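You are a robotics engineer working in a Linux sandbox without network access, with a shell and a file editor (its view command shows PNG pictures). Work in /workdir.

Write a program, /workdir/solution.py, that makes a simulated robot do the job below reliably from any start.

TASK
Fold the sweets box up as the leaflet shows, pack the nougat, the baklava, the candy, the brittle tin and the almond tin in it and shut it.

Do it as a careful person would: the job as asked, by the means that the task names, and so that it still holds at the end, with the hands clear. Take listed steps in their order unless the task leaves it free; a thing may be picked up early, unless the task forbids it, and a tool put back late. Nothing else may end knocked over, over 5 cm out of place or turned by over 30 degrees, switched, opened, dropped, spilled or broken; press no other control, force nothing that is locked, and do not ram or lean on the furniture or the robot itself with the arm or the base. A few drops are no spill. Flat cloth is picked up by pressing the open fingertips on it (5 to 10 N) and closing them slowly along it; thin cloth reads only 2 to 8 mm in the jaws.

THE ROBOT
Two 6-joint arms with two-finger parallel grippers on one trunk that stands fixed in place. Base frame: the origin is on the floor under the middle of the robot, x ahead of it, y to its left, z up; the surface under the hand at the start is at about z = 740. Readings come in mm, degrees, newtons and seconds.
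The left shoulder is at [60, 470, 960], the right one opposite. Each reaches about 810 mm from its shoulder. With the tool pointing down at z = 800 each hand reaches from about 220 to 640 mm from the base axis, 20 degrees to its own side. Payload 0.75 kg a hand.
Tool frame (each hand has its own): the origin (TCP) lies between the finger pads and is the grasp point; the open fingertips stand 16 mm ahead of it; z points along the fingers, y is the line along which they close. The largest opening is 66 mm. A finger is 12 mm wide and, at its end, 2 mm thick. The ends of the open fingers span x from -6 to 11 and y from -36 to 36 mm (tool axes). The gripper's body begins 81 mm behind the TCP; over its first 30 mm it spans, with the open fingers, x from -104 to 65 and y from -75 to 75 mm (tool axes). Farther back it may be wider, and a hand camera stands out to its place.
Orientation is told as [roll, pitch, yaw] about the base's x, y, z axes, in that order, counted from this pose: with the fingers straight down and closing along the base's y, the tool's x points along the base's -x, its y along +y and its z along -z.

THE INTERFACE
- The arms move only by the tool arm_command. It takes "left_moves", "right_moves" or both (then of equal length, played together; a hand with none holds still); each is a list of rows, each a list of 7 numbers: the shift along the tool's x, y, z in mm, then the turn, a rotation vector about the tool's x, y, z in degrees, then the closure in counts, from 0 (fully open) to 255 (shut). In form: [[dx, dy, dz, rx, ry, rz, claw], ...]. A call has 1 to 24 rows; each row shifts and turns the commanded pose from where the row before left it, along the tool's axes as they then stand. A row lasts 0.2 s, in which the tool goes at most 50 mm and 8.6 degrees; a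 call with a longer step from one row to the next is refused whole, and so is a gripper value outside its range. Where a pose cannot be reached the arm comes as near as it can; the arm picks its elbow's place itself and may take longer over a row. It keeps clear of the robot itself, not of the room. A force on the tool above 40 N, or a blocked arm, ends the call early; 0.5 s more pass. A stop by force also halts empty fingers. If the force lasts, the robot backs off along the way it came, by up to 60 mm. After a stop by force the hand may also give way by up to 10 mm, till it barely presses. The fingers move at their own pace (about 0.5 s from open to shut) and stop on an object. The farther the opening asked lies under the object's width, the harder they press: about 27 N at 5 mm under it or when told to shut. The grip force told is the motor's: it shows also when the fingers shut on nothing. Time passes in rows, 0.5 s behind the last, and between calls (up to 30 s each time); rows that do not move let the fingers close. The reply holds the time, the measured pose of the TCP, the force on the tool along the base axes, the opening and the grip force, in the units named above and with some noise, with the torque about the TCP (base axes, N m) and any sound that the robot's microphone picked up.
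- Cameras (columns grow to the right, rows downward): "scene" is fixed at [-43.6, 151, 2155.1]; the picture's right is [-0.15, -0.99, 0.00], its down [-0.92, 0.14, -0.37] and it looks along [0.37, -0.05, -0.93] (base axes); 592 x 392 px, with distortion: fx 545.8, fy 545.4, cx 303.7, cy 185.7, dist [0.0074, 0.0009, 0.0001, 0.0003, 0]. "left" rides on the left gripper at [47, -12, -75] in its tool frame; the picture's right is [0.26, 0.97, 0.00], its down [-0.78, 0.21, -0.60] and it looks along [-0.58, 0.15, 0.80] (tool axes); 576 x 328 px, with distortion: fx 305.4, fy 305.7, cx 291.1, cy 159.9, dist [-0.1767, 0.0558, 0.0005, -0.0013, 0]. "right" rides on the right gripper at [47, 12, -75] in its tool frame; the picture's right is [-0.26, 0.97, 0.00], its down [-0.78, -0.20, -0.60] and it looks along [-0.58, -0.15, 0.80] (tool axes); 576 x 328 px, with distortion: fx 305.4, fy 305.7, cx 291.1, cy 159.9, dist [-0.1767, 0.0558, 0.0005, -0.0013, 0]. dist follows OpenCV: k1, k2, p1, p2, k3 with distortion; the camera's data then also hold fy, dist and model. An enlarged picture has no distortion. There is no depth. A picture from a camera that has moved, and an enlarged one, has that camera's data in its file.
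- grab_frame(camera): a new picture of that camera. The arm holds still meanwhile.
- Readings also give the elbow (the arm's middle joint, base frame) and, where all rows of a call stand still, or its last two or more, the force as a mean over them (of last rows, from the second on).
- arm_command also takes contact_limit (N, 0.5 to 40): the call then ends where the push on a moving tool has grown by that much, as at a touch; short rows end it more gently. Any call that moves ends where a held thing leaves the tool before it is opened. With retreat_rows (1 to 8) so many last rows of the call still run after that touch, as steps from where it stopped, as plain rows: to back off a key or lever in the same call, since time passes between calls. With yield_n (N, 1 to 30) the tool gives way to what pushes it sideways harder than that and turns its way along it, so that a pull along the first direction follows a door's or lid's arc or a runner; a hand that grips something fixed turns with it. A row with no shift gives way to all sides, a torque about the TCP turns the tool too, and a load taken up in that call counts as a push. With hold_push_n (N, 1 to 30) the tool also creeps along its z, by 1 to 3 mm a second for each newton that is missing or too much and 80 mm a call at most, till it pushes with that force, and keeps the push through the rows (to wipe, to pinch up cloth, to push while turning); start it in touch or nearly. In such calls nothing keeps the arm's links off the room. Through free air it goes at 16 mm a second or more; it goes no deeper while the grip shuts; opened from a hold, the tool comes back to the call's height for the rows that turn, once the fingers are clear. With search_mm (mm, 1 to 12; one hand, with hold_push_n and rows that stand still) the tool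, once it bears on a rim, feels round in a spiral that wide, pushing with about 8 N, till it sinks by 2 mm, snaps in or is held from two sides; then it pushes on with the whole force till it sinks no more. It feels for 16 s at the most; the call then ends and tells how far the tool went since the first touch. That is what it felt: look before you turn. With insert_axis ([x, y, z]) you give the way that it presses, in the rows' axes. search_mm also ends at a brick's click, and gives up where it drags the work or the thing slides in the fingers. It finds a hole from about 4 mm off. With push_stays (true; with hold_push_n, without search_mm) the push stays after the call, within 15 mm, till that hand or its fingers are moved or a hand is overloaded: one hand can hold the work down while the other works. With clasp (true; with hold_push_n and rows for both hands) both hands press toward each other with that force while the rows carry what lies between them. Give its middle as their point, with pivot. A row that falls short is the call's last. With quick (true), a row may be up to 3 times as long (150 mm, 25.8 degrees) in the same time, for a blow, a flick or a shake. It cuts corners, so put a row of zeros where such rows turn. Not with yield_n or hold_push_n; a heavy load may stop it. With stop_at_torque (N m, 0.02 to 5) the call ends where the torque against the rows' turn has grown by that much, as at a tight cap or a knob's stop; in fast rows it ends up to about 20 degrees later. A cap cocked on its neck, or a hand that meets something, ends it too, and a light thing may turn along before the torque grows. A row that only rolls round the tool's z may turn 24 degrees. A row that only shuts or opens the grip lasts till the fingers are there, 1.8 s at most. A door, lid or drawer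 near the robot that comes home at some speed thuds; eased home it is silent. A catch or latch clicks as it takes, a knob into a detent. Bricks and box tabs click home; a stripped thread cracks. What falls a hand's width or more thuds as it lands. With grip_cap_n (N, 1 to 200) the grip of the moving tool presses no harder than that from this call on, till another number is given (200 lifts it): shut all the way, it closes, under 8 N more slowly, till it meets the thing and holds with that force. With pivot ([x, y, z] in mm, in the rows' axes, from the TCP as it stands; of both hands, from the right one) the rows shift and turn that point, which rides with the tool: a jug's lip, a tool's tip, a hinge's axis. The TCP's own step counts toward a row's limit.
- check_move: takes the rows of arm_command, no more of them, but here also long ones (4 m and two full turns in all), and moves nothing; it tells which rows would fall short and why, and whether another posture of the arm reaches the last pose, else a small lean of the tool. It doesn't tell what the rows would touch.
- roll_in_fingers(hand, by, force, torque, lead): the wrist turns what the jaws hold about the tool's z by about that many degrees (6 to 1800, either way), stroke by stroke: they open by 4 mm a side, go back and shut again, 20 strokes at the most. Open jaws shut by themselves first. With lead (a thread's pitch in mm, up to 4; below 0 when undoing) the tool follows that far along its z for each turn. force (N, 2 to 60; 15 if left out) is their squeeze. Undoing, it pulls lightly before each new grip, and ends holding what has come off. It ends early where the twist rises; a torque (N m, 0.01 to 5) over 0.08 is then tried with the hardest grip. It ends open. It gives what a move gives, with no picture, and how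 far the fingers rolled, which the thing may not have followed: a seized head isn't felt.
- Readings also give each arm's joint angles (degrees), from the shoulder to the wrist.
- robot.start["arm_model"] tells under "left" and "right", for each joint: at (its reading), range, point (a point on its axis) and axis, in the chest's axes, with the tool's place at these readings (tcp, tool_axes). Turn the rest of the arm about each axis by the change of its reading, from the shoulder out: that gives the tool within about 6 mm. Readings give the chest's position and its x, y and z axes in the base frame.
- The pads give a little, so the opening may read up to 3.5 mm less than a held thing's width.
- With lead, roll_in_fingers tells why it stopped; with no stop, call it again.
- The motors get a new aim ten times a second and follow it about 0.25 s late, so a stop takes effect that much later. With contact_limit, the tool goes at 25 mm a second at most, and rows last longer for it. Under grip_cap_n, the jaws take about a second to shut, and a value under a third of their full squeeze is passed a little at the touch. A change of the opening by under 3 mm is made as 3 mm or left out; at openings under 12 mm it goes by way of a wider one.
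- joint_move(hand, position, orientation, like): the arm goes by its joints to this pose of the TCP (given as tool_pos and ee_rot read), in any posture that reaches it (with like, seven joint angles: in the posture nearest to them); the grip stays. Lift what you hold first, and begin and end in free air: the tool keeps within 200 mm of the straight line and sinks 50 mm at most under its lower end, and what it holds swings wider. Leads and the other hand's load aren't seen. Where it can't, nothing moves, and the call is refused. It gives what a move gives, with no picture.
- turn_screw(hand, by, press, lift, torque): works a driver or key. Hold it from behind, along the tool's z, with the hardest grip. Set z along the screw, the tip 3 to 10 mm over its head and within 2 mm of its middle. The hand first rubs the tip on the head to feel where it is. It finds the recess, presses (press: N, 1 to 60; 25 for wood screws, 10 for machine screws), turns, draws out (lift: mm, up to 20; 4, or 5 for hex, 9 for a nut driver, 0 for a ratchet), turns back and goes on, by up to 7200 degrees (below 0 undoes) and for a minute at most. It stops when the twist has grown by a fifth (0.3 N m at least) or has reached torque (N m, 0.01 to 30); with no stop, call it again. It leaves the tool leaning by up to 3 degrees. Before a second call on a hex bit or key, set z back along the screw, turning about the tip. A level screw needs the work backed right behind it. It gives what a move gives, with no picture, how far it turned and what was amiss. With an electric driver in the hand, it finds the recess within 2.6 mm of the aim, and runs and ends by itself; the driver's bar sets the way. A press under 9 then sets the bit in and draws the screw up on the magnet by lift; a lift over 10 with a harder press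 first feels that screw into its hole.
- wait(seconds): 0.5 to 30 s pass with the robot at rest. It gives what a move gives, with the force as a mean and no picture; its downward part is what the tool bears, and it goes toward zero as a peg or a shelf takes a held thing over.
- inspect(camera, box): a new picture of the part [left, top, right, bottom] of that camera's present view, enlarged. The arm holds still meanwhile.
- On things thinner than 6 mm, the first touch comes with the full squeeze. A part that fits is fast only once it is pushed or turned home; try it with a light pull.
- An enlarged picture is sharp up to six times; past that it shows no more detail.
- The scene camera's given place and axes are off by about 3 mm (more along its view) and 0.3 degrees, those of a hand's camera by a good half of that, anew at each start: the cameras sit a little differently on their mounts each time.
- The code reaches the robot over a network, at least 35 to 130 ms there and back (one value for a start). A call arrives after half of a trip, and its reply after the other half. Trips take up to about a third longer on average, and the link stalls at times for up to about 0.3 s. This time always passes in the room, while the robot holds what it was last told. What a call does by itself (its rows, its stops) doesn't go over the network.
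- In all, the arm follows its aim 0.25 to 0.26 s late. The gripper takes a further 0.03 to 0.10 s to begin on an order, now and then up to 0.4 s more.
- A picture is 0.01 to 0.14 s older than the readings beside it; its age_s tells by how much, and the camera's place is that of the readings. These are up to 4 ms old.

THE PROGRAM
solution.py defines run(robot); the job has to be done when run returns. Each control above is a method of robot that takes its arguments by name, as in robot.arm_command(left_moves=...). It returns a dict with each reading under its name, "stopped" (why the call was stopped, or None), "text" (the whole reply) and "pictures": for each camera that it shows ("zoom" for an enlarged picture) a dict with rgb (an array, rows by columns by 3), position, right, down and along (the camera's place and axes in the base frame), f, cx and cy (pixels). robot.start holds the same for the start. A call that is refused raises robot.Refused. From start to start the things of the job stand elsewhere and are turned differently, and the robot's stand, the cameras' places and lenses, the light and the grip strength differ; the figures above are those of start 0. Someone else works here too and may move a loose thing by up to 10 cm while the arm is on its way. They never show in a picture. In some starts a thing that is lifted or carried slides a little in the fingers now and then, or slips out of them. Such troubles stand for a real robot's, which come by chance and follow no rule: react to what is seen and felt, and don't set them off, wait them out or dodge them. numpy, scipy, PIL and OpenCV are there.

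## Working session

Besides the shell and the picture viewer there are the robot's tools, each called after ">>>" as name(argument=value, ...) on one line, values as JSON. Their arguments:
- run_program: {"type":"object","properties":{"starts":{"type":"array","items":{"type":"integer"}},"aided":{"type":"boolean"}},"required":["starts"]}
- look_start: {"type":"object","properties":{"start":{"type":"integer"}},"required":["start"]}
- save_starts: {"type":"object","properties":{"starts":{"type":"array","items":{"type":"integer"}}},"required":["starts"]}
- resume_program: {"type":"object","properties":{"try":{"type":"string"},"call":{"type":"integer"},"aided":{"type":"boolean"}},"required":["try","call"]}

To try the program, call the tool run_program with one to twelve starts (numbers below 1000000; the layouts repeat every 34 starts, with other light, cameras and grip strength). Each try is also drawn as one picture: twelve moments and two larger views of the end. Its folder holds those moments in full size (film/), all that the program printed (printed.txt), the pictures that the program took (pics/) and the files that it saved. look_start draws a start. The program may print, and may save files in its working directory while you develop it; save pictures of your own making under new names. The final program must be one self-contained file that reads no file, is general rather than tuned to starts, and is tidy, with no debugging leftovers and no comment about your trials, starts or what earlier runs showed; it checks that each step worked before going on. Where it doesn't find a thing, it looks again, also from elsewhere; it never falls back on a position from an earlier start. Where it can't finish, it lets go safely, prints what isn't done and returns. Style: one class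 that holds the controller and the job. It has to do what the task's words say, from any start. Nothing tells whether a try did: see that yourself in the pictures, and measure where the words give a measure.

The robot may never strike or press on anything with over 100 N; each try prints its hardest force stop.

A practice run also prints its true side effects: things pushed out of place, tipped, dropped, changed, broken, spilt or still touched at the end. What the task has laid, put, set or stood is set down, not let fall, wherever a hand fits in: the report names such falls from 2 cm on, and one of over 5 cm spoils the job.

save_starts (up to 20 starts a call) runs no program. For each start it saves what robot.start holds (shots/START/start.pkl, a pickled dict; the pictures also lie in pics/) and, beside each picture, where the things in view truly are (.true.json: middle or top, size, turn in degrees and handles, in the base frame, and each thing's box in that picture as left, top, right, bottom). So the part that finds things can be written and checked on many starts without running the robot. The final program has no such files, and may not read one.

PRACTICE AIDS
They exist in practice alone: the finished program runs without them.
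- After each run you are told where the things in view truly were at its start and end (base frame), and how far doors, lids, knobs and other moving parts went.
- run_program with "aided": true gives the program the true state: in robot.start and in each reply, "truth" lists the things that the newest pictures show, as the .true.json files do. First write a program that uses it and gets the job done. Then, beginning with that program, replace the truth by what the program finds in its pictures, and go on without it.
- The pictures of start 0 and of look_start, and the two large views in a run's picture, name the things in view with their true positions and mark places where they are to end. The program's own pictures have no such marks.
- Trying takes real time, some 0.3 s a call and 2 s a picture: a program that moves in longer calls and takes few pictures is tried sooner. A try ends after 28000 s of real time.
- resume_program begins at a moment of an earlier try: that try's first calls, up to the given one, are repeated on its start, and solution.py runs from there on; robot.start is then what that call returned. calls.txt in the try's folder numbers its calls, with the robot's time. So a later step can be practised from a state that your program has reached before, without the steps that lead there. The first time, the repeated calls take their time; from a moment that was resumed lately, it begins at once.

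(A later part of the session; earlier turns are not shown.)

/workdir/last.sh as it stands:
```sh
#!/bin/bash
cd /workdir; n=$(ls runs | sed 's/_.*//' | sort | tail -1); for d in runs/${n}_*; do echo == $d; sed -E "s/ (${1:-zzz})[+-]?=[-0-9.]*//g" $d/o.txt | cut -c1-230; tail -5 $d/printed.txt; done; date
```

>>> run_program(starts=[11,14,0], aided=true)

```text
start 11: the program ran to its end; ended at 1210 s after 719 calls; force stops 1, the hardest at 42 N; side effects: none; picture: runs/049_start11/film.png
truly, at the start (base frame, mm): sweets box middle [406.0, 5.0, 741.0], turned 2.0 degrees; nougat middle [379.0, 410.0, 750.0], turned -50.0 degrees; sweets box inside top [406.0, 7.0, 743.0], turned 2.0 degrees; baklava middle [578.0, 377.0, 750.0], turned 137.0 degrees; candy middle [650.0, 348.0, 750.0], turned -89.0 degrees; brittle tin middle [679.0, -324.0, 750.0], turned 46.0 degrees; almond tin middle [353.0, -310.0, 750.0], turned 44.0 degrees; sweets box left front ear middle [301.0, -109.0, 741.0], turned to -0.0 degrees (shut 90.0, open 0.0); sweets box front wall middle [410.0, -104.0, 741.0], turned to -0.0 degrees (shut 90.0, open 0.0); sweets box left side middle [297.0, 1.0, 741.0], turned to 0.0 degrees (shut 90.0, open 0.0); sweets box wall top middle [411.0, -132.0, 741.0], turned to -0.0 degrees (shut 90.0, open 0.0); sweets box inner wall middle [412.0, -160.0, 741.0], turned to -0.0 degrees (shut 90.0, open 0.0); sweets box right front ear middle [519.0, -101.0, 741.0], turned to -0.0 degrees (shut 90.0, open 0.0); sweets box left back ear middle [293.0, 110.0, 741.0], turned to 0.0 degrees (shut 90.0, open 0.0); sweets box right side middle [515.0, 9.0, 741.0], turned to 0.0 degrees (shut 90.0, open 0.0); sweets box back wall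 middle [402.0, 114.0, 741.0], turned to -0.0 degrees (shut 90.0, open 0.0)
truly, at the end (base frame, mm): sweets box middle [404.0, -73.0, 742.0], turned 2.0 degrees; nougat middle [379.0, 410.0, 750.0], turned -50.0 degrees; sweets box inside top [404.0, -72.0, 743.0], turned 2.0 degrees; baklava middle [578.0, 377.0, 750.0], turned 137.0 degrees; candy middle [650.0, 348.0, 750.0], turned -89.0 degrees; brittle tin middle [679.0, -324.0, 750.0], turned 46.0 degrees; almond tin middle [423.0, -375.0, 750.0], turned 30.0 degrees; sweets box wall top middle [407.0, -155.0, 792.0], turned to 77.9 degrees (shut 90.0, open 0.0); sweets box left front ear middle [352.0, -156.0, 767.0], turned to 89.6 degrees (shut 90.0, open 0.0); sweets box left lid wing middle [298.0, 140.0, 742.0], turned to 0.5 degrees (shut 90.0, open 0.0); sweets box inner wall middle [407.0, -151.0, 768.0], turned to 101.1 degrees (shut 90.0, open 0.0); sweets box front wall middle [407.0, -158.0, 767.0], turned to 89.5 degrees (shut 90.0, open 0.0); sweets box left side middle [320.0, -76.0, 767.0], turned to 88.6 degrees (shut 90.0, open 0.0); sweets box left back ear middle [345.0, 6.0, 768.0], turned to 89.0 degrees (shut 90.0, open 0.0); sweets box lid middle [397.0, 140.0, 742.0], turned to 0.4 degrees (shut 90.0, open 0.0); sweets box lid flap middle [394.0, 239.0, 742.0], turned to 0.4 degrees (shut 90.0, open 0.0)
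truly, parts that move: sweets box left front ear turns from 90 (shut) to 0 (open) degrees: -0 at the start, -20.3 to 150.6 on the way, 89.6 at the end; sweets box front wall turns from 90 (shut) to 0 (open) degrees: -0 at the start, -0.3 to 95.4 on the way, 89.5 at the end; sweets box left side turns from 90 (shut) to 0 (open) degrees: 0 at the start, 0 to 143.4 on the way, 88.6 at the end; sweets box wall top turns from 90 (shut) to 0 (open) degrees: -0 at the start, -0.6 to 79.6 on the way, 77.9 at the end; sweets box inner wall turns from 90 (shut) to 0 (open) degrees: -0 at the start, -0 to 133.1 on the way, 101.1 at the end; sweets box right front ear turns from 90 (shut) to 0 (open) degrees: -0 at the start, -28 to 4 on the way, -6 at the end; sweets box left back ear turns from 90 (shut) to 0 (open) degrees: 0 at the start, -20.2 to 149.6 on the way, 89 at the end; sweets box right side turns from 90 (shut) to 0 (open) degrees: 0 at the start, 0 to 146.8 on the way, 58.6 at the end

start 14: the program ran to its end; ended at 336 s after 205 calls; force stops 0; side effects: none; picture: runs/049_start14/film.png
truly, at the start (base frame, mm): sweets box middle [405.0, 50.0, 741.0], turned 173.0 degrees; nougat middle [522.0, 362.0, 750.0], turned 110.0 degrees; sweets box inside top [405.0, 48.0, 743.0], turned 173.0 degrees; baklava middle [693.0, 388.0, 750.0], turned -102.0 degrees; candy middle [303.0, 342.0, 750.0], turned 28.0 degrees; brittle tin middle [460.0, -336.0, 750.0], turned -134.0 degrees; almond tin middle [566.0, -322.0, 750.0], turned -179.0 degrees; sweets box right back ear middle [283.0, -45.0, 741.0], turned to 0.0 degrees (shut 90.0, open 0.0); sweets box right lid wing middle [280.0, -153.0, 741.0], turned to 0.0 degrees (shut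 90.0, open 0.0); sweets box right front ear middle [310.0, 172.0, 741.0], turned to -0.0 degrees (shut 90.0, open 0.0); sweets box back wall middle [391.0, -59.0, 741.0], turned to -0.0 degrees (shut 90.0, open 0.0); sweets box lid middle [379.0, -162.0, 741.0], turned to 0.0 degrees (shut 90.0, open 0.0); sweets box front wall middle [418.0, 158.0, 741.0], turned to -0.0 degrees (shut 90.0, open 0.0); sweets box wall top middle [422.0, 186.0, 741.0], turned to -0.0 degrees (shut 90.0, open 0.0); sweets box right side middle [296.0, 63.0, 741.0], turned to 0.0 degrees (shut 90.0, open 0.0); sweets box inner wall middle [425.0, 214.0, 741.0], turned to 0.0 degrees (shut 90.0, open 0.0)
truly, at the end (base frame, mm): sweets box middle [391.0, 74.0, 741.0], turned 176.0 degrees; nougat middle [522.0, 362.0, 750.0], turned 110.0 degrees; sweets box inside top [391.0, 73.0, 743.0], turned 176.0 degrees; baklava middle [693.0, 388.0, 750.0], turned -102.0 degrees; candy middle [303.0, 342.0, 750.0], turned 28.0 degrees; brittle tin middle [449.0, -374.0, 750.0], turned -134.0 degrees; almond tin middle [566.0, -322.0, 750.0], turned -179.0 degrees; sweets box right front ear middle [290.0, 192.0, 742.0], turned to -0.0 degrees (shut 90.0, open 0.0); sweets box right lid wing middle [276.0, -134.0, 742.0], turned to 0.0 degrees (shut 90.0, open 0.0); sweets box lid middle [375.0, -138.0, 742.0], turned to -0.0 degrees (shut 90.0, open 0.0); sweets box right back ear middle [274.0, -26.0, 742.0], turned to 0.1 degrees (shut 90.0, open 0.0); sweets box right side middle [282.0, 83.0, 742.0], turned to 0.1 degrees (shut 90.0, open 0.0); sweets box front wall middle [399.0, 183.0, 742.0], turned to 0.0 degrees (shut 90.0, open 0.0); sweets box wall top middle [401.0, 212.0, 742.0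], turned to -0.0 degrees (shut 90.0, open 0.0); sweets box inner wall middle [403.0, 240.0, 742.0], turned to -0.0 degrees (shut 90.0, open 0.0); sweets box lid flap middle [367.0, -237.0, 741.0], turned to -0.0 degrees (shut 90.0, open 0.0)
truly, parts that move: sweets box right back ear turns from 90 (shut) to 0 (open) degrees: 0 at the start, 0 to 0.1 on the way, 0.1 at the end; sweets box right lid wing turns from 90 (shut) to 0 (open) degrees: 0 at the start, 0 to 0 on the way, 0 at the end; sweets box right front ear turns from 90 (shut) to 0 (open) degrees: -0 at the start, -0 to -0 on the way, -0 at the end; sweets box back wall turns from 90 (shut) to 0 (open) degrees: -0 at the start, -0 to -0 on the way, 0 at the end; sweets box lid turns from 90 (shut) to 0 (open) degrees: 0 at the start, 0 to 0 on the way, -0 at the end; sweets box front wall turns from 90 (shut) to 0 (open) degrees: -0 at the start, -0 to -0 on the way, 0 at the end; sweets box wall top turns from 90 (shut) to 0 (open) degrees: -0 at the start, -0 to -0 on the way, -0 at the end; sweets box right side turns from 90 (shut) to 0 (open) degrees: 0 at the start, 0 to 0.1 on the way, 0.1 at the end

start 0: the program ran to its end; ended at 294 s after 191 calls; force stops 0; side effects: none; picture: runs/049_start0/film.png
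truly, at the start (base frame, mm): sweets box middle [482.0, -75.0, 741.0], turned 25.0 degrees; nougat middle [338.0, 371.0, 750.0], turned -142.0 degrees; sweets box inside top [481.0, -74.0, 743.0], turned 25.0 degrees; baklava middle [515.0, 290.0, 750.0], turned 128.0 degrees; candy middle [539.0, 509.0, 750.0], turned 62.0 degrees; brittle tin middle [419.0, -350.0, 750.0], turned 176.0 degrees; almond tin middle [504.0, -422.0, 750.0], turned 51.0 degrees; sweets box lid middle [391.0, 118.0, 741.0], turned to 0.0 degrees (shut 90.0, open 0.0); sweets box left lid wing middle [300.0, 78.0, 741.0], turned to 0.0 degrees (shut 90.0, open 0.0); sweets box lid flap middle [348.0, 207.0, 741.0], turned to 0.0 degrees (shut 90.0, open 0.0); sweets box right lid wing middle [479.0, 163.0, 741.0], turned to 0.0 degrees (shut 90.0, open 0.0); sweets box back wall middle [435.0, 24.0, 741.0], turned to -0.0 degrees (shut 90.0, open 0.0); sweets box left back ear middle [337.0, -24.0, 741.0], turned to 0.0 degrees (shut 90.0, open 0.0); sweets box left side middle [383.0, -122.0, 741.0], turned to 0.0 degrees (shut 90.0, open 0.0); sweets box right back ear middle [534.0, 70.0, 741.0], turned to 0.0 degrees (shut 90.0, open 0.0); sweets box left front ear middle [431.0, -221.0, 741.0], turned to -0.0 degrees (shut 90.0, open 0.0)
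truly, at the end (base frame, mm): sweets box middle [398.0, -73.0, 741.0], turned 14.0 degrees; nougat middle [338.0, 371.0, 750.0], turned -142.0 degrees; sweets box inside top [398.0, -71.0, 743.0], turned 14.0 degrees; baklava middle [515.0, 290.0, 750.0], turned 128.0 degrees; candy middle [539.0, 509.0, 750.0], turned 62.0 degrees; brittle tin middle [419.0, -350.0, 750.0], turned 176.0 degrees; almond tin middle [504.0, -422.0, 750.0], turned 51.0 degrees; sweets box left lid wing middle [249.0, 112.0, 742.0], turned to 0.0 degrees (shut 90.0, open 0.0); sweets box lid middle [346.0, 134.0, 741.0], turned to -0.0 degrees (shut 90.0, open 0.0); sweets box left front ear middle [320.0, -206.0, 742.0], turned to -0.0 degrees (shut 90.0, open 0.0); sweets box lid flap middle [321.0, 230.0, 741.0], turned to 0.0 degrees (shut 90.0, open 0.0); sweets box left side middle [293.0, -100.0, 742.0], turned to 0.1 degrees (shut 90.0, open 0.0); sweets box left back ear middle [266.0, 6.0, 742.0], turned to 0.1 degrees (shut 90.0, open 0.0); sweets box back wall middle [371.0, 33.0, 741.0], turned to 0.0 degrees (shut 90.0, open 0.0); sweets box front wall middle [425.0, -179.0, 742.0], turned to 0.0 degrees (shut 90.0, open 0.0); sweets box right lid wing middle [441.0, 161.0, 742.0], turned to 0.1 degrees (shut 90.0, open 0.0)
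truly, parts that move: sweets box lid turns from 90 (shut) to 0 (open) degrees: 0 at the start, -0.1 to 0 on the way, -0 at the end; sweets box left lid wing turns from 90 (shut) to 0 (open) degrees: 0 at the start, 0 to 0 on the way, 0 at the end; sweets box lid flap turns from 90 (shut) to 0 (open) degrees: 0 at the start, 0 to 0 on the way, 0 at the end; sweets box right lid wing turns from 90 (shut) to 0 (open) degrees: 0 at the start, 0 to 0.1 on the way, 0.1 at the end; sweets box back wall turns from 90 (shut) to 0 (open) degrees: -0 at the start, -0 to 0.1 on the way, 0 at the end; sweets box left back ear turns from 90 (shut) to 0 (open) degrees: 0 at the start, 0 to 0.1 on the way, 0.1 at the end; sweets box left side turns from 90 (shut) to 0 (open) degrees: 0 at the start, 0 to 0.1 on the way, 0.1 at the end; sweets box right back ear turns from 90 (shut) to 0 (open) degrees: 0 at the start, 0 to 0.1 on the way, 0.1 at the end
```

```bash
cd /workdir && ./last.sh
```

```text
== runs/049_start0
blank [478. -84.  24.] 3.5192752
calibrated ['s', 'l', 'l', 'l', 'l', 'l', 'l', 'r', 'r', 'r', 'r', 'r', 'r'] 0.27 [481.5 -72.1  25.5]
table 265.0 660.0
MARK step1 call 30 t 47.1 real 36
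sweets {'bak': [515.0, 290.0, 750.0, 128.0, 0], 'nou': [338.0, 371.0, 750.0, -142.0, 0], 'can': [539.0, 509.0, 750.0, 62.0, 0], 'bri': [419.0, -350.0, 750.0, 176.0, 0], 'alm': [504.0, -422.0, 750.0, 51.0, 0]}
35 dragged tip [-59.7  83.8   4.3] e [ 2.8 -9.2  1.3] F [ 5.9 -0.2  3.7] w 65.8 | 436 -78 741 22.0  
43 fix [434.5 -77.8  21.6]  | 435 -78 741 22.0  
48 dragged tip [-19.7  79.1   4.4] e [3.3 2.6 1.4] F [ 1.3 -3.2  4.1] w 65.8 | 415 -65 741 19.0  
56 fix [414.8 -64.8  19.1]  | 415 -65 741 19.0  
61 dragged tip [-7.3 56.2  4.8] e [ 4.5 -0.6  1.8] F [0.6 2.6 8.9] w 65.5 | 415 -66 741 19.0  
69 fix [413.  -64.7  18.7]  | 413 -65 741 19.0  
74 dragged tip [-10.1  55.9   4.7] e [ 0.5 -0.1  1.7] F [-0.6  1.6  7.1] w 65.5 | 411 -64 741 18.0  
82 fix [410.1 -62.8  18.3]  | 410 -63 741 18.0  
87 dragged tip [-5.  55.3  4.3] e [3.8 2.1 1.3] F [-0.6  5.2  8.9] w 65.8 | 410 -65 741 18.0  
95 fix [408.9 -64.1  17.7]  | 409 -64 741 18.0  
100 dragged tip [-6.2 55.7  4.5] e [1.6 1.6 1.5] F [-1.   4.6  8.7] w 66.1 | 408 -65 741 17.0  
108 fix [408.3 -65.1  17.1]  | 408 -65 741 17.0  
113 dragged tip [-4.1 58.1  4.4] e [3.4 3.4 1.4] F [-1.2  5.7  9.2] w 65.8 | 408 -67 741 17.0  
121 fix [408.2 -66.8  16.5]  | 408 -67 741 17.0  
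126 dragged tip [-5.4 58.8  4.4] e [2.1 2.5 1.4] F [-1.8  5.1  7.7] w 65.8 | 407 -66 741 16.0  
134 fix [406.9 -65.6  16.3]  | 407 -66 741 16.0  
139 dragged tip [-1.9 58.7  4.4] e [4.9 4.  1.4] F [-0.9  5.5  7.3] w 66.1 | 407 -67 741 16.0  
147 fix [406.7 -67.1  15.9]  | 407 -67 741 16.0  
152 dragged tip [-8.2 53.   3. ] e [-1.7 -3.1  0. ] F [6.9 3.7 4. ] w 65.8 | 396 -73 741 15.0  
160 fix [395.8 -73.8  15. ]  | 396 -74 741 15.0  
165 dragged tip [-2.7 61.   3.2] e [-7.5  1.4  0.2] F [-6.  -4.   6.9] w 65.8 | 400 -72 741 15.0  
173 fix [400.2 -72.3  14.5]  | 400 -72 741 15.0  
178 dragged tip [-3.5 55.2  3.1] e [-3.  -4.1  0.1] F [-1.4 -2.7  3.9] w 66.1 | 399 -73 741 14.0  
186 fix [398.4 -72.9  14.3]  | 398 -73 741 14.0  
Stopped, because the blank could not be slid into place. Not done: laying it square, the side walls, the front wall, the back wall and the lid, packing, shutting.
MARK end call 191 t 294.3 real 212
== runs/049_start11
blank [410.  16.   3.] 2.9228191
calibrated ['s', 'l', 'l', 'l', 'l', 'l', 'l', 'r', 'r', 'r', 'r', 'r', 'r'] 0.28 [406.6   5.    2.1]
table 270.0 660.0
MARK step1 call 30 t 43.6 real 33
sweets {'bak': [578.0, 377.0, 750.0, 137.0, 0], 'nou': [379.0, 410.0, 750.0, -50.0, 0], 'can': [650.0, 348.0, 750.0, -89.0, 0], 'bri': [679.0, -324.0, 750.0, 46.0, 0], 'alm': [353.0, -310.0, 750.0, 44.0, 0]}
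transfer almond tin 21.0 [ 0.  0. -1.] [ 0.  0. -1.]
41 grip 4.4 tip [ -62.6 -312.7   10.4] e [2.5 0.1 3.4] F [-1.1  0.  -0.1] w 49.4 | 406 5 741 2.0  
48 set tip [   5.4 -380.4    8.9] e [ 0.8 -0.   1.9] F [-0.6  1.3  3. ] w 49.4 | 406 5 741 2.0  
57 fix [405.9   5.    2.1]  | 406 5 741 2.0  
sweets {'bak': [578.0, 377.0, 750.0, 137.0, 0], 'nou': [379.0, 410.0, 750.0, -50.0, 0], 'can': [650.0, 348.0, 750.0, -89.0, 0], 'bri': [679.0, -324.0, 750.0, 46.0, 0], 'alm': [423.0, -375.0, 750.0, 30.0, 0]}
63 dragged tip [ -8.3 -10.4   5.8] e [13.2  8.8  2.8] F [-1.4  8.4 10.3] w 65.3 | 403 -59 741 1.0  
71 fix [401.3 -61.    1. ]  | 401 -61 741 1.0  
76 dragged tip [-1.1 55.5  6.1] e [14.4  9.2  3.1] F [-0.1  8.6  9.6] w 65.3 | 401 -65 741 1.0  
84 fix [397.9 -68.    0.8]  | 398 -68 741 1.0  
89 dragged tip [-7.6 50.6  4.2] e [ 4.6 -2.6  1.2] F [5.4 4.9 4. ] w 65.7 | 391 -76 741 1.0  
97 fix [390.4 -76.1   0.7]  | 390 -76 741 1.0  
MARK step2 call 98 t 140.0 real 102
pinch right side ('right', -25, 0, -1) 9.9
105 shut x 3.9 g 13.4 tip [110.3 -27.9   2.8] e [ 2.1 -2.9  1.1] F [ 8.   4.7 12.5] w 44.9 | 389 -76 741 0.0  side+=1.8
106 roll 38.7 tip [103.9 -28.   20.3] e [-1.4 -3.   3.1] F [-0.9  1.5 17.7] w 43.5 | 389 -76 741 0.0  side+=41.2
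116 fix [390.4 -73.4   0.6]  | 390 -73 741 1.0  
plan right side 18 [18.  0.] right [-0.2  0.5 -0.8] [18. -5.] [ 2.2 -1.9  5.6] [ 0.5 -0.3 -0.8] 66.0
143 got 139 off 1.2 gain 2.00 tip [ 45.3 -16.   28. ] e [ 0.1 -1.   1.1] F [7.5 1.3 9.4] w 22.3 | 390 -74 741 1.0  side+=144.3 fear+=-21.3 bear+=-21.3
144 dwelt tip [ 44.1 -15.8  26.7] e [-1.1 -0.8 -0.2] F [8.8 0.1 7.2] w 22.3 | 390 -74 741 1.0  side+=146.8 fear+=-28.0 bear+=-27.9
155 fix [389.8 -73.    0.6]  | 390 -73 742 1.0  
MARK right_side call 156 t 242.8 real 178
pinch left side ('right', 0, 0, -1) 16.5
162 shut x -0.8 g 15.8 tip [-108.3    1.     2.4] e [-0.   1.   0.7] F [-3.2 -3.  20.2] w 50.2 | 388 -73 741 1.0  side+=87.3
163 roll 38.8 tip [-103.4    1.3   20. ] e [-0.7  1.3  1.1] F [-2.  -0.8 19.2] w 46.0 | 389 -73 741 1.0  side-=42.0 side+=87.3 fear+=-13.2
173 fix [389.8 -72.9   0.9]  | 390 -73 741 1.0  side-=20.4
plan left side 17.2 [17.2  1.5] left [ 0.2 -0.3 -0.9] [17.5 -8.6] [ -0.2 -41.5   5.6] [-0.2  0.5 -0.8] 40
199 got 139 off 3.2 gain 1.62 tip [-48.   15.7  25.4] e [-2.8  0.7 -1.5] F [-9.7  6.3  9.6] w 22.3 | 390 -72 741 1.0  side-=142.0 fear-=-14.9 bear-=-14.8 side+=87.2 fear+=-13.2
200 dwelt tip [-47.2  15.6  24.6] e [-2.   0.6 -2.3] F [-8.6  3.4  8.5] w 22.5 | 390 -73 741 1.0  side-=143.4 fear-=-20.3 bear-=-20.2 side+=87.2 fear+=-13.1
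211 fix [389.9 -73.    0.5]  | 390 -73 742 1.0  fear-=-8.2 bear-=-8.2 side-=85.3
MARK left_side call 212 t 345.0 real 254
MARK step3 call 212 t 345.0 real 254
pinch inner ('right', 0, 0, -1) 16.6
218 shut x 0.2 g 15.9 tip [  -0.7 -165.5    2. ] e [-0.7 -0.8  0.3] F [-5.  -5.2 23.6] w 48.7 | 390 -74 742 1.0  inner=0.7 fear-=-8.2 fear+=-13.1 side+=87.2 side-=85.3
219 roll 39.2 tip [  -0.7 -160.4   18.9] e [-0.7 -0.4  0.6] F [-2.6 -1.6 18.6] w 45.1 | 390 -74 741 1.0  inner=37.8 rim=4.4 fear-=-8.2 fear+=-13.1 side+=87.2 side-=85.3 bear+=-13.1
229 fix [390.9 -72.1   0.5]  | 391 -72 742 1.0  fear-=-8.2 bear-=-8.2 side-=85.3 inner=18.4
plan right front ear 7.1 [7.1 0. ] right [ 0.  0. -1.] [14.9 -1.1] [-0.  26.8  6.2] [ 0.  -0.7 -0.7] 66.0
244 got 0 off 28.7 gain 1.72 tip [  88.7 -127.3   44.7] e [20.3 -2.8 27.7] F [13.5 -0.4 22.9] w 10.5 | 387 -72 741 -2.0  fear+=4.0 side-=85.2 side+=62.8 front=0.7 bear-=-8.2 inner=18.4 bear+=-8.6
245 dwelt tip [  87.1 -127.1   44.9] e [18.7 -2.6 27.9] F [11.5 -2.5 22.6] w 10.7 | 387 -71 741 -2.0  fear+=2.6 side-=85.2 side+=65.5 front=0.7 inner=18.4 bear-=-8.2 bear+=-9.6
256 fix [387.  -71.9  -2.9]  | 387 -72 742 -3.0  fear-=-8.1 bear-=-8.1 side-=85.1 inner=18.4 front=0.7
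plan right front ear 7.1 [7.1 0. ] right [ 0.  0. -1.] [14.6 -1.1] [ 0.2 26.8  6.2] [ 0.  -0.7 -0.7] 66.0
277 got 149 off 2.4 gain 0.52 tip [ 57.9 -36.   13.4] e [0.8 0.5 2.4] F [-2.6 -3.3  0.6] w 4.4 | 388 -72 741 -3.0  side+=62.7 fear+=-5.6 side-=85.1 bear-=-8.1 bear+=-8.5 inner=18.4
278 dwelt tip [ 59.4 -35.6  13.4] e [2.3 1.  2.4] F [-0.8 -0.4  1.4] w 4.4 | 388 -72 741 -3.0  side+=62.7 fear+=-5.6 side-=85.1 bear-=-8.1 bear+=-8.5 inner=18.4
289 fix [387.6 -71.9  -2.7]  | 388 -72 742 -3.0  fear-=-8.1 bear-=-8.1 side-=85.1 inner=18.4
plan left front ear 3.4 [ 3.4 -4.5] right [ 0.   0.3 -1. ] [18.  -0.4] [ 0.2 26.3  5.6] [ 0.  -0.6 -0.8] 66.0
308 got 149 off 1.2 gain 0.60 tip [-60.7 -34.1  13.2] e [-1.6  0.5  1.1] F [ 1.2  0.7 -0.8] w 11.8 | 387 -72 741 -3.0  fear-=150.3 side-=84.5 side+=63.6 bear-=-8.1 bear+=-8.9 inner=18.3
309 dwelt tip [-61.  -34.2  13.4] e [-1.9  0.5  1.3] F [ 1.5  0.5 -1.3] w 11.8 | 387 -72 741 -3.0  fear-=150.6 side-=83.8 side+=63.6 bear-=-8.1 bear+=-8.9 inner=18.3
320 fix [386.4 -72.1  -2.9]  | 386 -72 741 -3.0  fear-=89.8 bear-=-8.1 side-=82.5 inner=18.3
MARK ears call 321 t 540.7 real 398
plan front 7.9 [ 8. 12.] right [ 0.   0.5 -0.8] [18.   0.4] [ 0.2 16.3  5.6] [ 0.  -0.6 -0.8] 66.0
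343 got 140 off 10.1 gain 0.92 tip [ 23.2 -66.3  74. ] e [-1.8  6.4  7.9] F [-2.1 -3.6  7.8] w 45.6 | 386 -72 741 -3.0  inner=40.0 rim=12.3 front=89.6 side-=82.5 side+=62.0 fear-=89.9 fear+=-8.2 bear-=-8.1
354 fix [386.1 -71.9  -2.8]  | 386 -72 742 -3.0  inner=20.7 fear-=89.8 rim=1.4 bear-=-8.0 front=46.8 side-=82.5
plan front 7.8 [ 8. 12.] right [ 0.   0.6 -0.8] [18.   0.4] [ 0.2 16.3  5.6] [ 0.  -0.6 -0.8] 66.0
395 got 180 off 2.7 gain 2.27 tip [ 24.8 -63.3  42. ] e [-0.2  2.7  1.1] F [ 0.7 -4.4 10. ] w 49.1 | 386 -71 741 -3.0  rim=12.2 inner=76.6 front=95.3 fear+=-6.8 side-=78.8 fear-=125.8 side+=58.0 bear-=-8.0
402 squeezed [387.3 -46.6  -2.8] tip [ 31.2 -80.5  53.1] e [ 6.2 25.4 32.6] F [-2.2  1.8 31.5] w 33.8 | 392 -62 741 -3.0  inner=84.9 rim=10.5 front=93.4 fear+=-6.6 fear-=126.9 side-=82.9 side+=57.7 bear-=-8.0
presser 12.1 [ 0.5 -0.3 -0.8]
412 press  w 34.6 tip [-67.1 -79.3  58.5] e [ 0.2 -0.1 -0.8] F [ 2.5 -6.3 22.4] w 0.0 | 392 -62 741 -3.0  rim=15.9 inner=85.1 fear-=126.0 front=91.7 side-=87.0 fear+=-6.5 side+=57.7 bear-=-8.0
414 press  w 34.6 tip [-67.5 -78.6  57.9] e [-0.2  0.6 -1.4] F [ 3.3 -6.6 20.4] w 0.0 | 392 -62 741 -3.0  rim=19.0 inner=85.0 fear-=126.5 front=91.6 side-=89.8 fear+=-6.5 side+=57.7 bear-=-8.0
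416 press  w 34.6 tip [-67.7 -78.5  57.2] e [-0.4  0.7 -2.1] F [ 3.7 -6.5 22.9] w 0.0 | 392 -62 741 -3.0  rim=22.9 inner=84.3 front=91.6 fear-=126.6 side-=92.6 fear+=-6.5 side+=57.7 bear-=-8.0
421 squeezed [387.2 -49.3  -2.8] tip [ 30.8 -80.5  47. ] e [ 5.8 22.6 26.5] F [ 1.2  5.6 26.9] w 33.8 | 392 -62 741 -3.0  rim=18.3 inner=90.3 front=91.5 fear-=123.2 fear+=-6.5 side+=57.8 side-=92.5 bear-=-8.0
presser 15.4 [ 0.5 -0.3 -0.8]
431 press  w 34.2 tip [-65.5 -76.5  56.6] e [-0.2  0.6 -1. ] F [ 2.4 -3.3 26.6] w 0.0 | 392 -62 741 -3.0  rim=22.8 inner=87.7 front=91.5 fear-=119.7 side-=92.4 fear+=-6.5 side+=57.8 bear-=-8.0
433 press  w 34.2 tip [-65.6 -76.3  56.4] e [-0.3  0.8 -1.1] F [ 1.  -4.5 25.2] w 0.0 | 392 -62 741 -3.0  rim=24.1 inner=87.2 front=91.5 fear-=118.5 side-=92.4 fear+=-6.5 side+=57.8 bear-=-7.9
435 press  w 34.2 tip [-65.8 -76.3  56.2] e [-0.5  0.8 -1.4] F [ 2.4 -4.3 27.7] w 0.0 | 392 -62 741 -3.0  rim=25.7 inner=86.4 front=91.5 fear-=117.1 side-=92.4 fear+=-6.5 side+=57.8 bear-=-7.9
440 squeezed [387.1 -51.2  -2.8] tip [ 29.9 -80.5  43.5] e [ 4.9 20.7 23. ] F [-1.5  3.4 21.5] w 32.5 | 392 -63 741 -3.0  rim=18.6 inner=97.4 front=91.3 fear-=111.8 fear+=-6.5 side+=57.8 side-=92.2 bear-=-7.9
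presser 17.2 [ 0.5 -0.3 -0.8]
450 press  w 31.7 tip [-65.3 -74.5  52.9] e [-0.7  2.9 -3.9] F [ 2.6 -4.5 30.7] w 0.0 | 392 -63 741 -4.0  rim=26.8 inner=96.8 front=91.1 fear-=105.6 side-=92.2 fear+=-6.5 side+=57.8 bear-=-7.9
452 press  w 31.1 tip [-65.9 -69.6  47.5] e [-1.3  7.9 -9.3] F [ 0.8  0.3 27.6] w 0.0 | 392 -63 741 -4.0  rim=28.6 inner=101.4 front=91.1 fear-=101.8 side-=92.1 fear+=-6.4 side+=58.1 bear-=-7.9
454 press  w 31.1 tip [-65.9 -69.9  47.4] e [-1.3  7.5 -9.4] F [ 0.5 -0.5 32.4] w 0.0 | 391 -64 741 -4.0  rim=28.6 inner=115.9 front=90.8 fear-=95.7 side-=92.0 fear+=-6.4 side+=58.1 bear-=-7.9
Trouble: stopped in row 1 (right hand): the held thing left the tool; the commanded pose is now the measured one
469 fix [407.8 -73.   -2.3]  | 408 -73 742 -2.0  inner=77.8 fear-=88.3 rim=14.0 side-=85.6 bear-=-7.9 front=54.6
plan front 8.0 [ 8. 12.] right [ 0.   0.6 -0.8] [9.5 0.4] [ 1.4 16.6  5.6] [ 0.2 -0.5 -0.8] 66.0
488 got 190 off 2.9 gain 0.42 tip [ 23.6 -70.9  42.3] e [-1.4 -1.3 -5.9] F [-1.7 -5.8 -0.7] w 40.7 | 408 -73 741 -2.0  rim=15.1 inner=88.3 front=87.3 fear-=89.4 fear+=-7.6 side-=85.6 side+=60.3 bear-=-7.9
495 squeezed [408.  -67.6  -2.3] tip [ 23.8 -80.5  22.5] e [-1.2  5.4  1.8] F [0.5 3.3 7.6] w 8.6 | 406 -67 742 -2.0  inner=120.4 front=90.5 rim=59.0 fear+=-6.4 fear-=90.0 side-=87.8 side+=58.5 bear-=-7.9
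presser 13.2 [ 0.6 -0.4 -0.7]
tight route left -3.4
504 press  w 9.2 tip [-65.6 -76.1  55.7] e [-0.4  1.4 -2.4] F [ 2.6 -6.9 20.4] w 0.0 | 406 -69 742 -2.0  inner=103.1 front=90.5 rim=77.2 fear-=90.0 fear+=-6.7 side-=88.7 side+=58.4 bear-=-7.9
506 press click, click w 9.2 tip [-65.8 -76.1  55.4] e [-0.6  1.5 -2.7] F [ 2.1 -5.7 23.3] w 0.0 | 407 -70 742 -3.0  inner=100.8 front=90.5 rim=79.6 fear-=90.0 fear+=-6.7 side-=88.8 side+=58.4 bear-=-7.9
517 fix [409.1 -72.9  -2.4]  | 409 -73 742 -2.0  rim=78.0 fear-=89.6 inner=101.0 front=89.5 bear-=-7.9 side-=88.8
MARK step4 call 518 t 840.0 real 669
plan right back ear 12.4 [ 12.4 -14.7] left [ 0.2 -0.4 -0.9] [18.  0.] [  0.  -80.   53.5] [ 0.  0. -1.] 0
538 got 147 off 2.4 gain 0.60 tip [63.2 33.9 13.5] e [ 1.4  1.4 -1.4] F [-4.7  4.9  1.5] w 19.5 | 409 -73 742 -2.0  rim=78.7 inner=100.9 front=89.7 side+=58.4 fear-=89.6 bear+=-8.8 back=-1.0 fear+=-6.1 side-=88.8
539 dwelt tip [64.4 33.8 13.7] e [ 2.6  1.3 -1.2] F [-2.8  2.4  1.5] w 19.5 | 409 -73 742 -2.0  rim=78.8 inner=100.9 front=89.7 side+=58.5 fear-=89.6 bear+=-8.8 back=-1.0 fear+=-6.0 side-=88.8
550 fix [409.2 -73.1  -2.3]  | 409 -73 742 -2.0  rim=78.2 fear-=89.6 bear-=-7.8 inner=100.8 front=89.5 side-=88.8
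plan left back ear 4.2 [4.2 0. ] left [ 0.  0. -1.] [18.  -2.3] [ -1.4 -76.6  56.1] [-0.2  0.5 -0.8] 0
573 got 147 off 0.5 gain 0.79 tip [-56.6  36.6  10.7] e [-0.5  0.  -0.3] F [-0.6  2.2  0.6] w 5.7 | 409 -73 742 -2.0  rim=78.2 bear-=149.4 inner=100.8 side-=88.7 front=89.9 fear-=89.8 fear+=-6.0 side+=58.5
574 dwelt tip [-57.2  36.   11. ] e [-1.  -0.6 -0. ] F [-1.7  3.2 -0.7] w 5.7 | 409 -73 742 -2.0  rim=78.2 bear-=149.6 inner=100.8 side-=88.7 front=90.0 fear-=89.8 fear+=-6.0 side+=58.5
Trouble: stopped in row 1 (left hand): the held thing left the tool; the commanded pose is now the measured one
588 fix [407.8 -71.2   0.1]  | 408 -71 742 0.0  rim=78.2 fear-=89.6 inner=100.8 front=89.5 side-=88.6 bear-=89.3
MARK bears call 589 t 953.1 real 764
pinch right wing ('left', 0, 0, 1) 16.4
596 shut x 3.0 g 14.2 tip [ 98.6 230.    2.5] e [-1.1  2.   0.8] F [ 5.9 -1.6 11.8] w 32.3 | 406 -71 742 1.0  wing+=1.3 bear+=-8.5 back=-0.8 bear-=89.2 side+=58.5 side-=88.6
597 roll 37.2 tip [ 86.4 231.3   3.9] e [-8.7  3.3 -9.2] F [ 4.3 -3.7  4.9] w 0.0 | 409 -69 742 1.0  bear+=-8.3 back=-0.7 bear-=89.1 side+=58.5 side-=88.6
607 fix [403.3 -73.    2.3]  | 403 -73 742 2.0  rim=78.1 fear-=89.6 inner=100.9 front=89.5 side-=88.6 bear-=89.1 lid=0.7
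plan right wing 13.8 [18.  4.] left [-0.4 -0.5 -0.8] [13.8 -6.8] [ -3.  185.7   5.6] [ 0.4  0.4 -0.8] 66.0
624 got 42 off 14.2 gain 0.80 tip [ 80.3 234.3  19.7] e [-11.2  -8.7  -3.1] F [ 5.  -1.6 -2.1] w 35.7 | 404 -72 742 2.0  lid=0.7 back=-0.9 bear-=89.1 bear+=-8.7 side-=88.6 side+=58.5
625 dwelt tip [ 80.2 234.5  21.3] e [-11.3  -8.5  -1.5] F [ 2.7 -2.  -1.6] w 35.7 | 404 -72 742 2.0  lid=0.7 back=-0.9 bear-=89.0 bear+=-8.6 side-=88.6 side+=58.5
636 fix [403.7 -73.2   2.1]  | 404 -73 742 2.0  rim=78.1 fear-=89.6 inner=100.9 front=89.5 side-=88.6 bear-=89.0
plan right wing 13.8 [18.  4.] left [-0.4 -0.5 -0.8] [13.8 -6.8] [ -3.  185.7   5.6] [ 0.4  0.4 -0.8] 66.0
649 got 39 off 15.7 gain 0.76 tip [ 80.6 233.2  17.4] e [-12.   -9.8  -3.4] F [ 5.7 -2.9 -1.9] w 35.9 | 404 -73 742 2.0  back=-0.8 bear-=89.0 bear+=-8.4 side-=88.6 side+=58.5
650 dwelt tip [ 80.5 232.7  19.6] e [-12.2 -10.3  -1.2] F [ 2.1 -0.3 -1.2] w 35.9 | 404 -73 742 2.0  back=-0.8 bear-=89.0 bear+=-8.4 side-=88.6 side+=58.5
661 fix [403.4 -74.    2. ]  | 403 -74 742 2.0  rim=78.0 fear-=89.6 inner=101.0 front=89.5 side-=88.6 bear-=89.0
plan right wing 13.7 [18.  4.] left [-0.4 -0.5 -0.8] [13.7 -6.8] [ -3.  185.7   5.6] [ 0.4  0.4 -0.8] 66.0
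676 got 37 off 14.9 gain 0.76 tip [ 81.5 233.8  17.1] e [-11.6  -9.2  -2.7] F [ 6.4 -2.1 -3.1] w 35.9 | 404 -74 742 2.0  back=-0.7 bear-=89.0 bear+=-8.3 side-=88.6 side+=58.5
677 dwelt tip [ 80.6 233.7  18.6] e [-12.5  -9.3  -1.1] F [ 2.1 -1.4 -1.5] w 35.9 | 404 -74 742 2.0  back=-0.7 bear-=89.0 bear+=-8.3 side-=88.6 side+=58.5
688 fix [403.7 -74.2   2.1]  | 404 -74 742 2.0  rim=78.0 fear-=89.6 inner=101.0 front=89.5 side-=88.6 bear-=89.0
plan right wing 13.7 [18.  4.] left [-0.4 -0.5 -0.8] [13.7 -6.8] [ -3.  185.7   5.6] [ 0.4  0.4 -0.8] 66.0
702 got 37 off 16.4 gain 0.72 tip [ 80.5 233.2  16.2] e [-12.9  -9.8  -2.8] F [ 4.  -1.7 -2. ] w 35.7 | 404 -72 742 2.0  bear-=89.0 bear+=-8.1 side-=88.6 side+=58.6
703 dwelt tip [ 80.1 233.   17.8] e [-13.3 -10.   -1.3] F [ 3.9 -1.3 -1.3] w 35.7 | 404 -72 742 2.0  bear-=89.0 bear+=-8.1 side-=88.6 side+=58.6
714 fix [404.1 -73.3   2. ]  | 404 -73 742 2.0  rim=77.9 fear-=89.6 inner=101.1 front=89.5 side-=88.6 bear-=89.0
Stopped, because the right wing does not stay up. Not done: the back wall and the lid, packing, shutting.
MARK end call 719 t 1209.6 real 954
== runs/049_start14
blank [402.  56. 174.] 3.711237
calibrated ['s', 'l', 'l', 'l', 'l', 'l', 'l', 'r', 'r', 'r', 'r', 'r', 'r'] 0.26 [402.4  48.2 173. ]
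table 220.0 640.0
MARK step1 call 30 t 54.4 real 39
sweets {'bak': [693.0, 388.0, 750.0, -102.0, 0], 'nou': [522.0, 362.0, 750.0, 110.0, 0], 'can': [303.0, 342.0, 750.0, 28.0, 0], 'bri': [460.0, -336.0, 750.0, -134.0, 0], 'alm': [566.0, -322.0, 750.0, -179.0, 0]}
transfer brittle tin 21.0 [ 0.  0. -1.] [ 0.  0. -1.]
40 grip 4.1 tip [-103.9  374.2    6.5] e [ 0.2 -0.1 -0.5] F [2.3 1.3 1.3] w 49.4 | 405 50 741 173.0  
47 set tip [-97.5 414.7   6.4] e [ 1.4  0.5 -0.6] F [ 0.8 -0.3 -0.1] w 49.4 | 405 50 741 173.0  
56 fix [404.8  49.9 173. ]  | 405 50 741 173.0  
sweets {'bak': [693.0, 388.0, 750.0, -102.0, 0], 'nou': [522.0, 362.0, 750.0, 110.0, 0], 'can': [303.0, 342.0, 750.0, 28.0, 0], 'bri': [449.0, -374.0, 750.0, -134.0, 0], 'alm': [566.0, -322.0, 750.0, -179.0, 0]}
62 dragged tip [15.7 37.8  5. ] e [0.3 0.8 2. ] F [-4.8  5.   3.7] w 65.7 | 392 68 741 174.0  
70 fix [390.8  69.2 174. ]  | 391 69 742 174.0  
75 dragged tip [ 3.8 56.4  3.3] e [3.7 1.8 0.3] F [-5.2  5.4  4.4] w 65.7 | 389 72 741 175.0  
83 fix [388.7  73.  174.7]  | 389 73 741 175.0  
88 dragged tip [ 5.7 59.4  3.4] e [7.3 1.4 0.4] F [ 2.8 -0.4  3.7] w 66.1 | 389 73 741 175.0  
96 fix [389.3  73.3 174.7]  | 389 73 741 175.0  
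101 dragged tip [ 4.9 59.3  3.3] e [5.9 0.9 0.3] F [-1.3  4.4  6.1] w 66.1 | 389 73 741 175.0  
109 fix [389.4  73.6 174.8]  | 389 74 741 175.0  
114 dragged tip [ 5.4 60.   3.6] e [6.3 1.2 0.6] F [-0.8  3.   7.3] w 65.7 | 389 74 741 175.0  
122 fix [389.7  73.6 174.9]  | 390 74 741 175.0  
127 dragged tip [ 6.7 60.1  3.6] e [7.2 1.3 0.6] F [-0.1  1.7  4.8] w 66.1 | 390 73 741 175.0  
135 fix [390.3  73.5 174.9]  | 390 73 741 175.0  
140 dragged tip [ 3.6 58.6  3.2] e [ 3.5 -0.1  0.2] F [-4.1  4.5  3.7] w 65.7 | 390 74 741 175.0  
148 fix [389.4  74.8 175. ]  | 389 75 741 175.0  
153 dragged tip [ 5.2 60.6  3.3] e [6.1 0.6 0.3] F [ 4.6 -4.9  9.7] w 65.7 | 391 73 741 175.0  
161 fix [391.9  73.1 175.3]  | 392 73 742 175.0  
166 dragged tip [ 5.6 59.3  3.3] e [3.4 0.8 0.3] F [-5.4  6.4  3.7] w 66.1 | 391 74 741 176.0  
174 fix [390.7  74.3 175.7]  | 391 74 741 176.0  
179 dragged tip [ 7.2 60.3  3.5] e [6.  0.7 0.5] F [-2.2  4.2  3.1] w 66.1 | 391 74 741 176.0  
187 fix [390.2  75.3 175.7]  | 390 75 741 176.0  
192 dragged tip [ 6.7 61.   3.5] e [6.1 0.5 0.5] F [ 3.  -2.7  6.7] w 65.7 | 390 75 741 176.0  
200 fix [390.7  74.3 175.7]  | 391 74 741 176.0  
Stopped, because the blank could not be slid into place. Not done: laying it square, the side walls, the front wall, the back wall and the lid, packing, shutting.
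MARK end call 205 t 336.4 real 225
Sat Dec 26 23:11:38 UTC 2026
```

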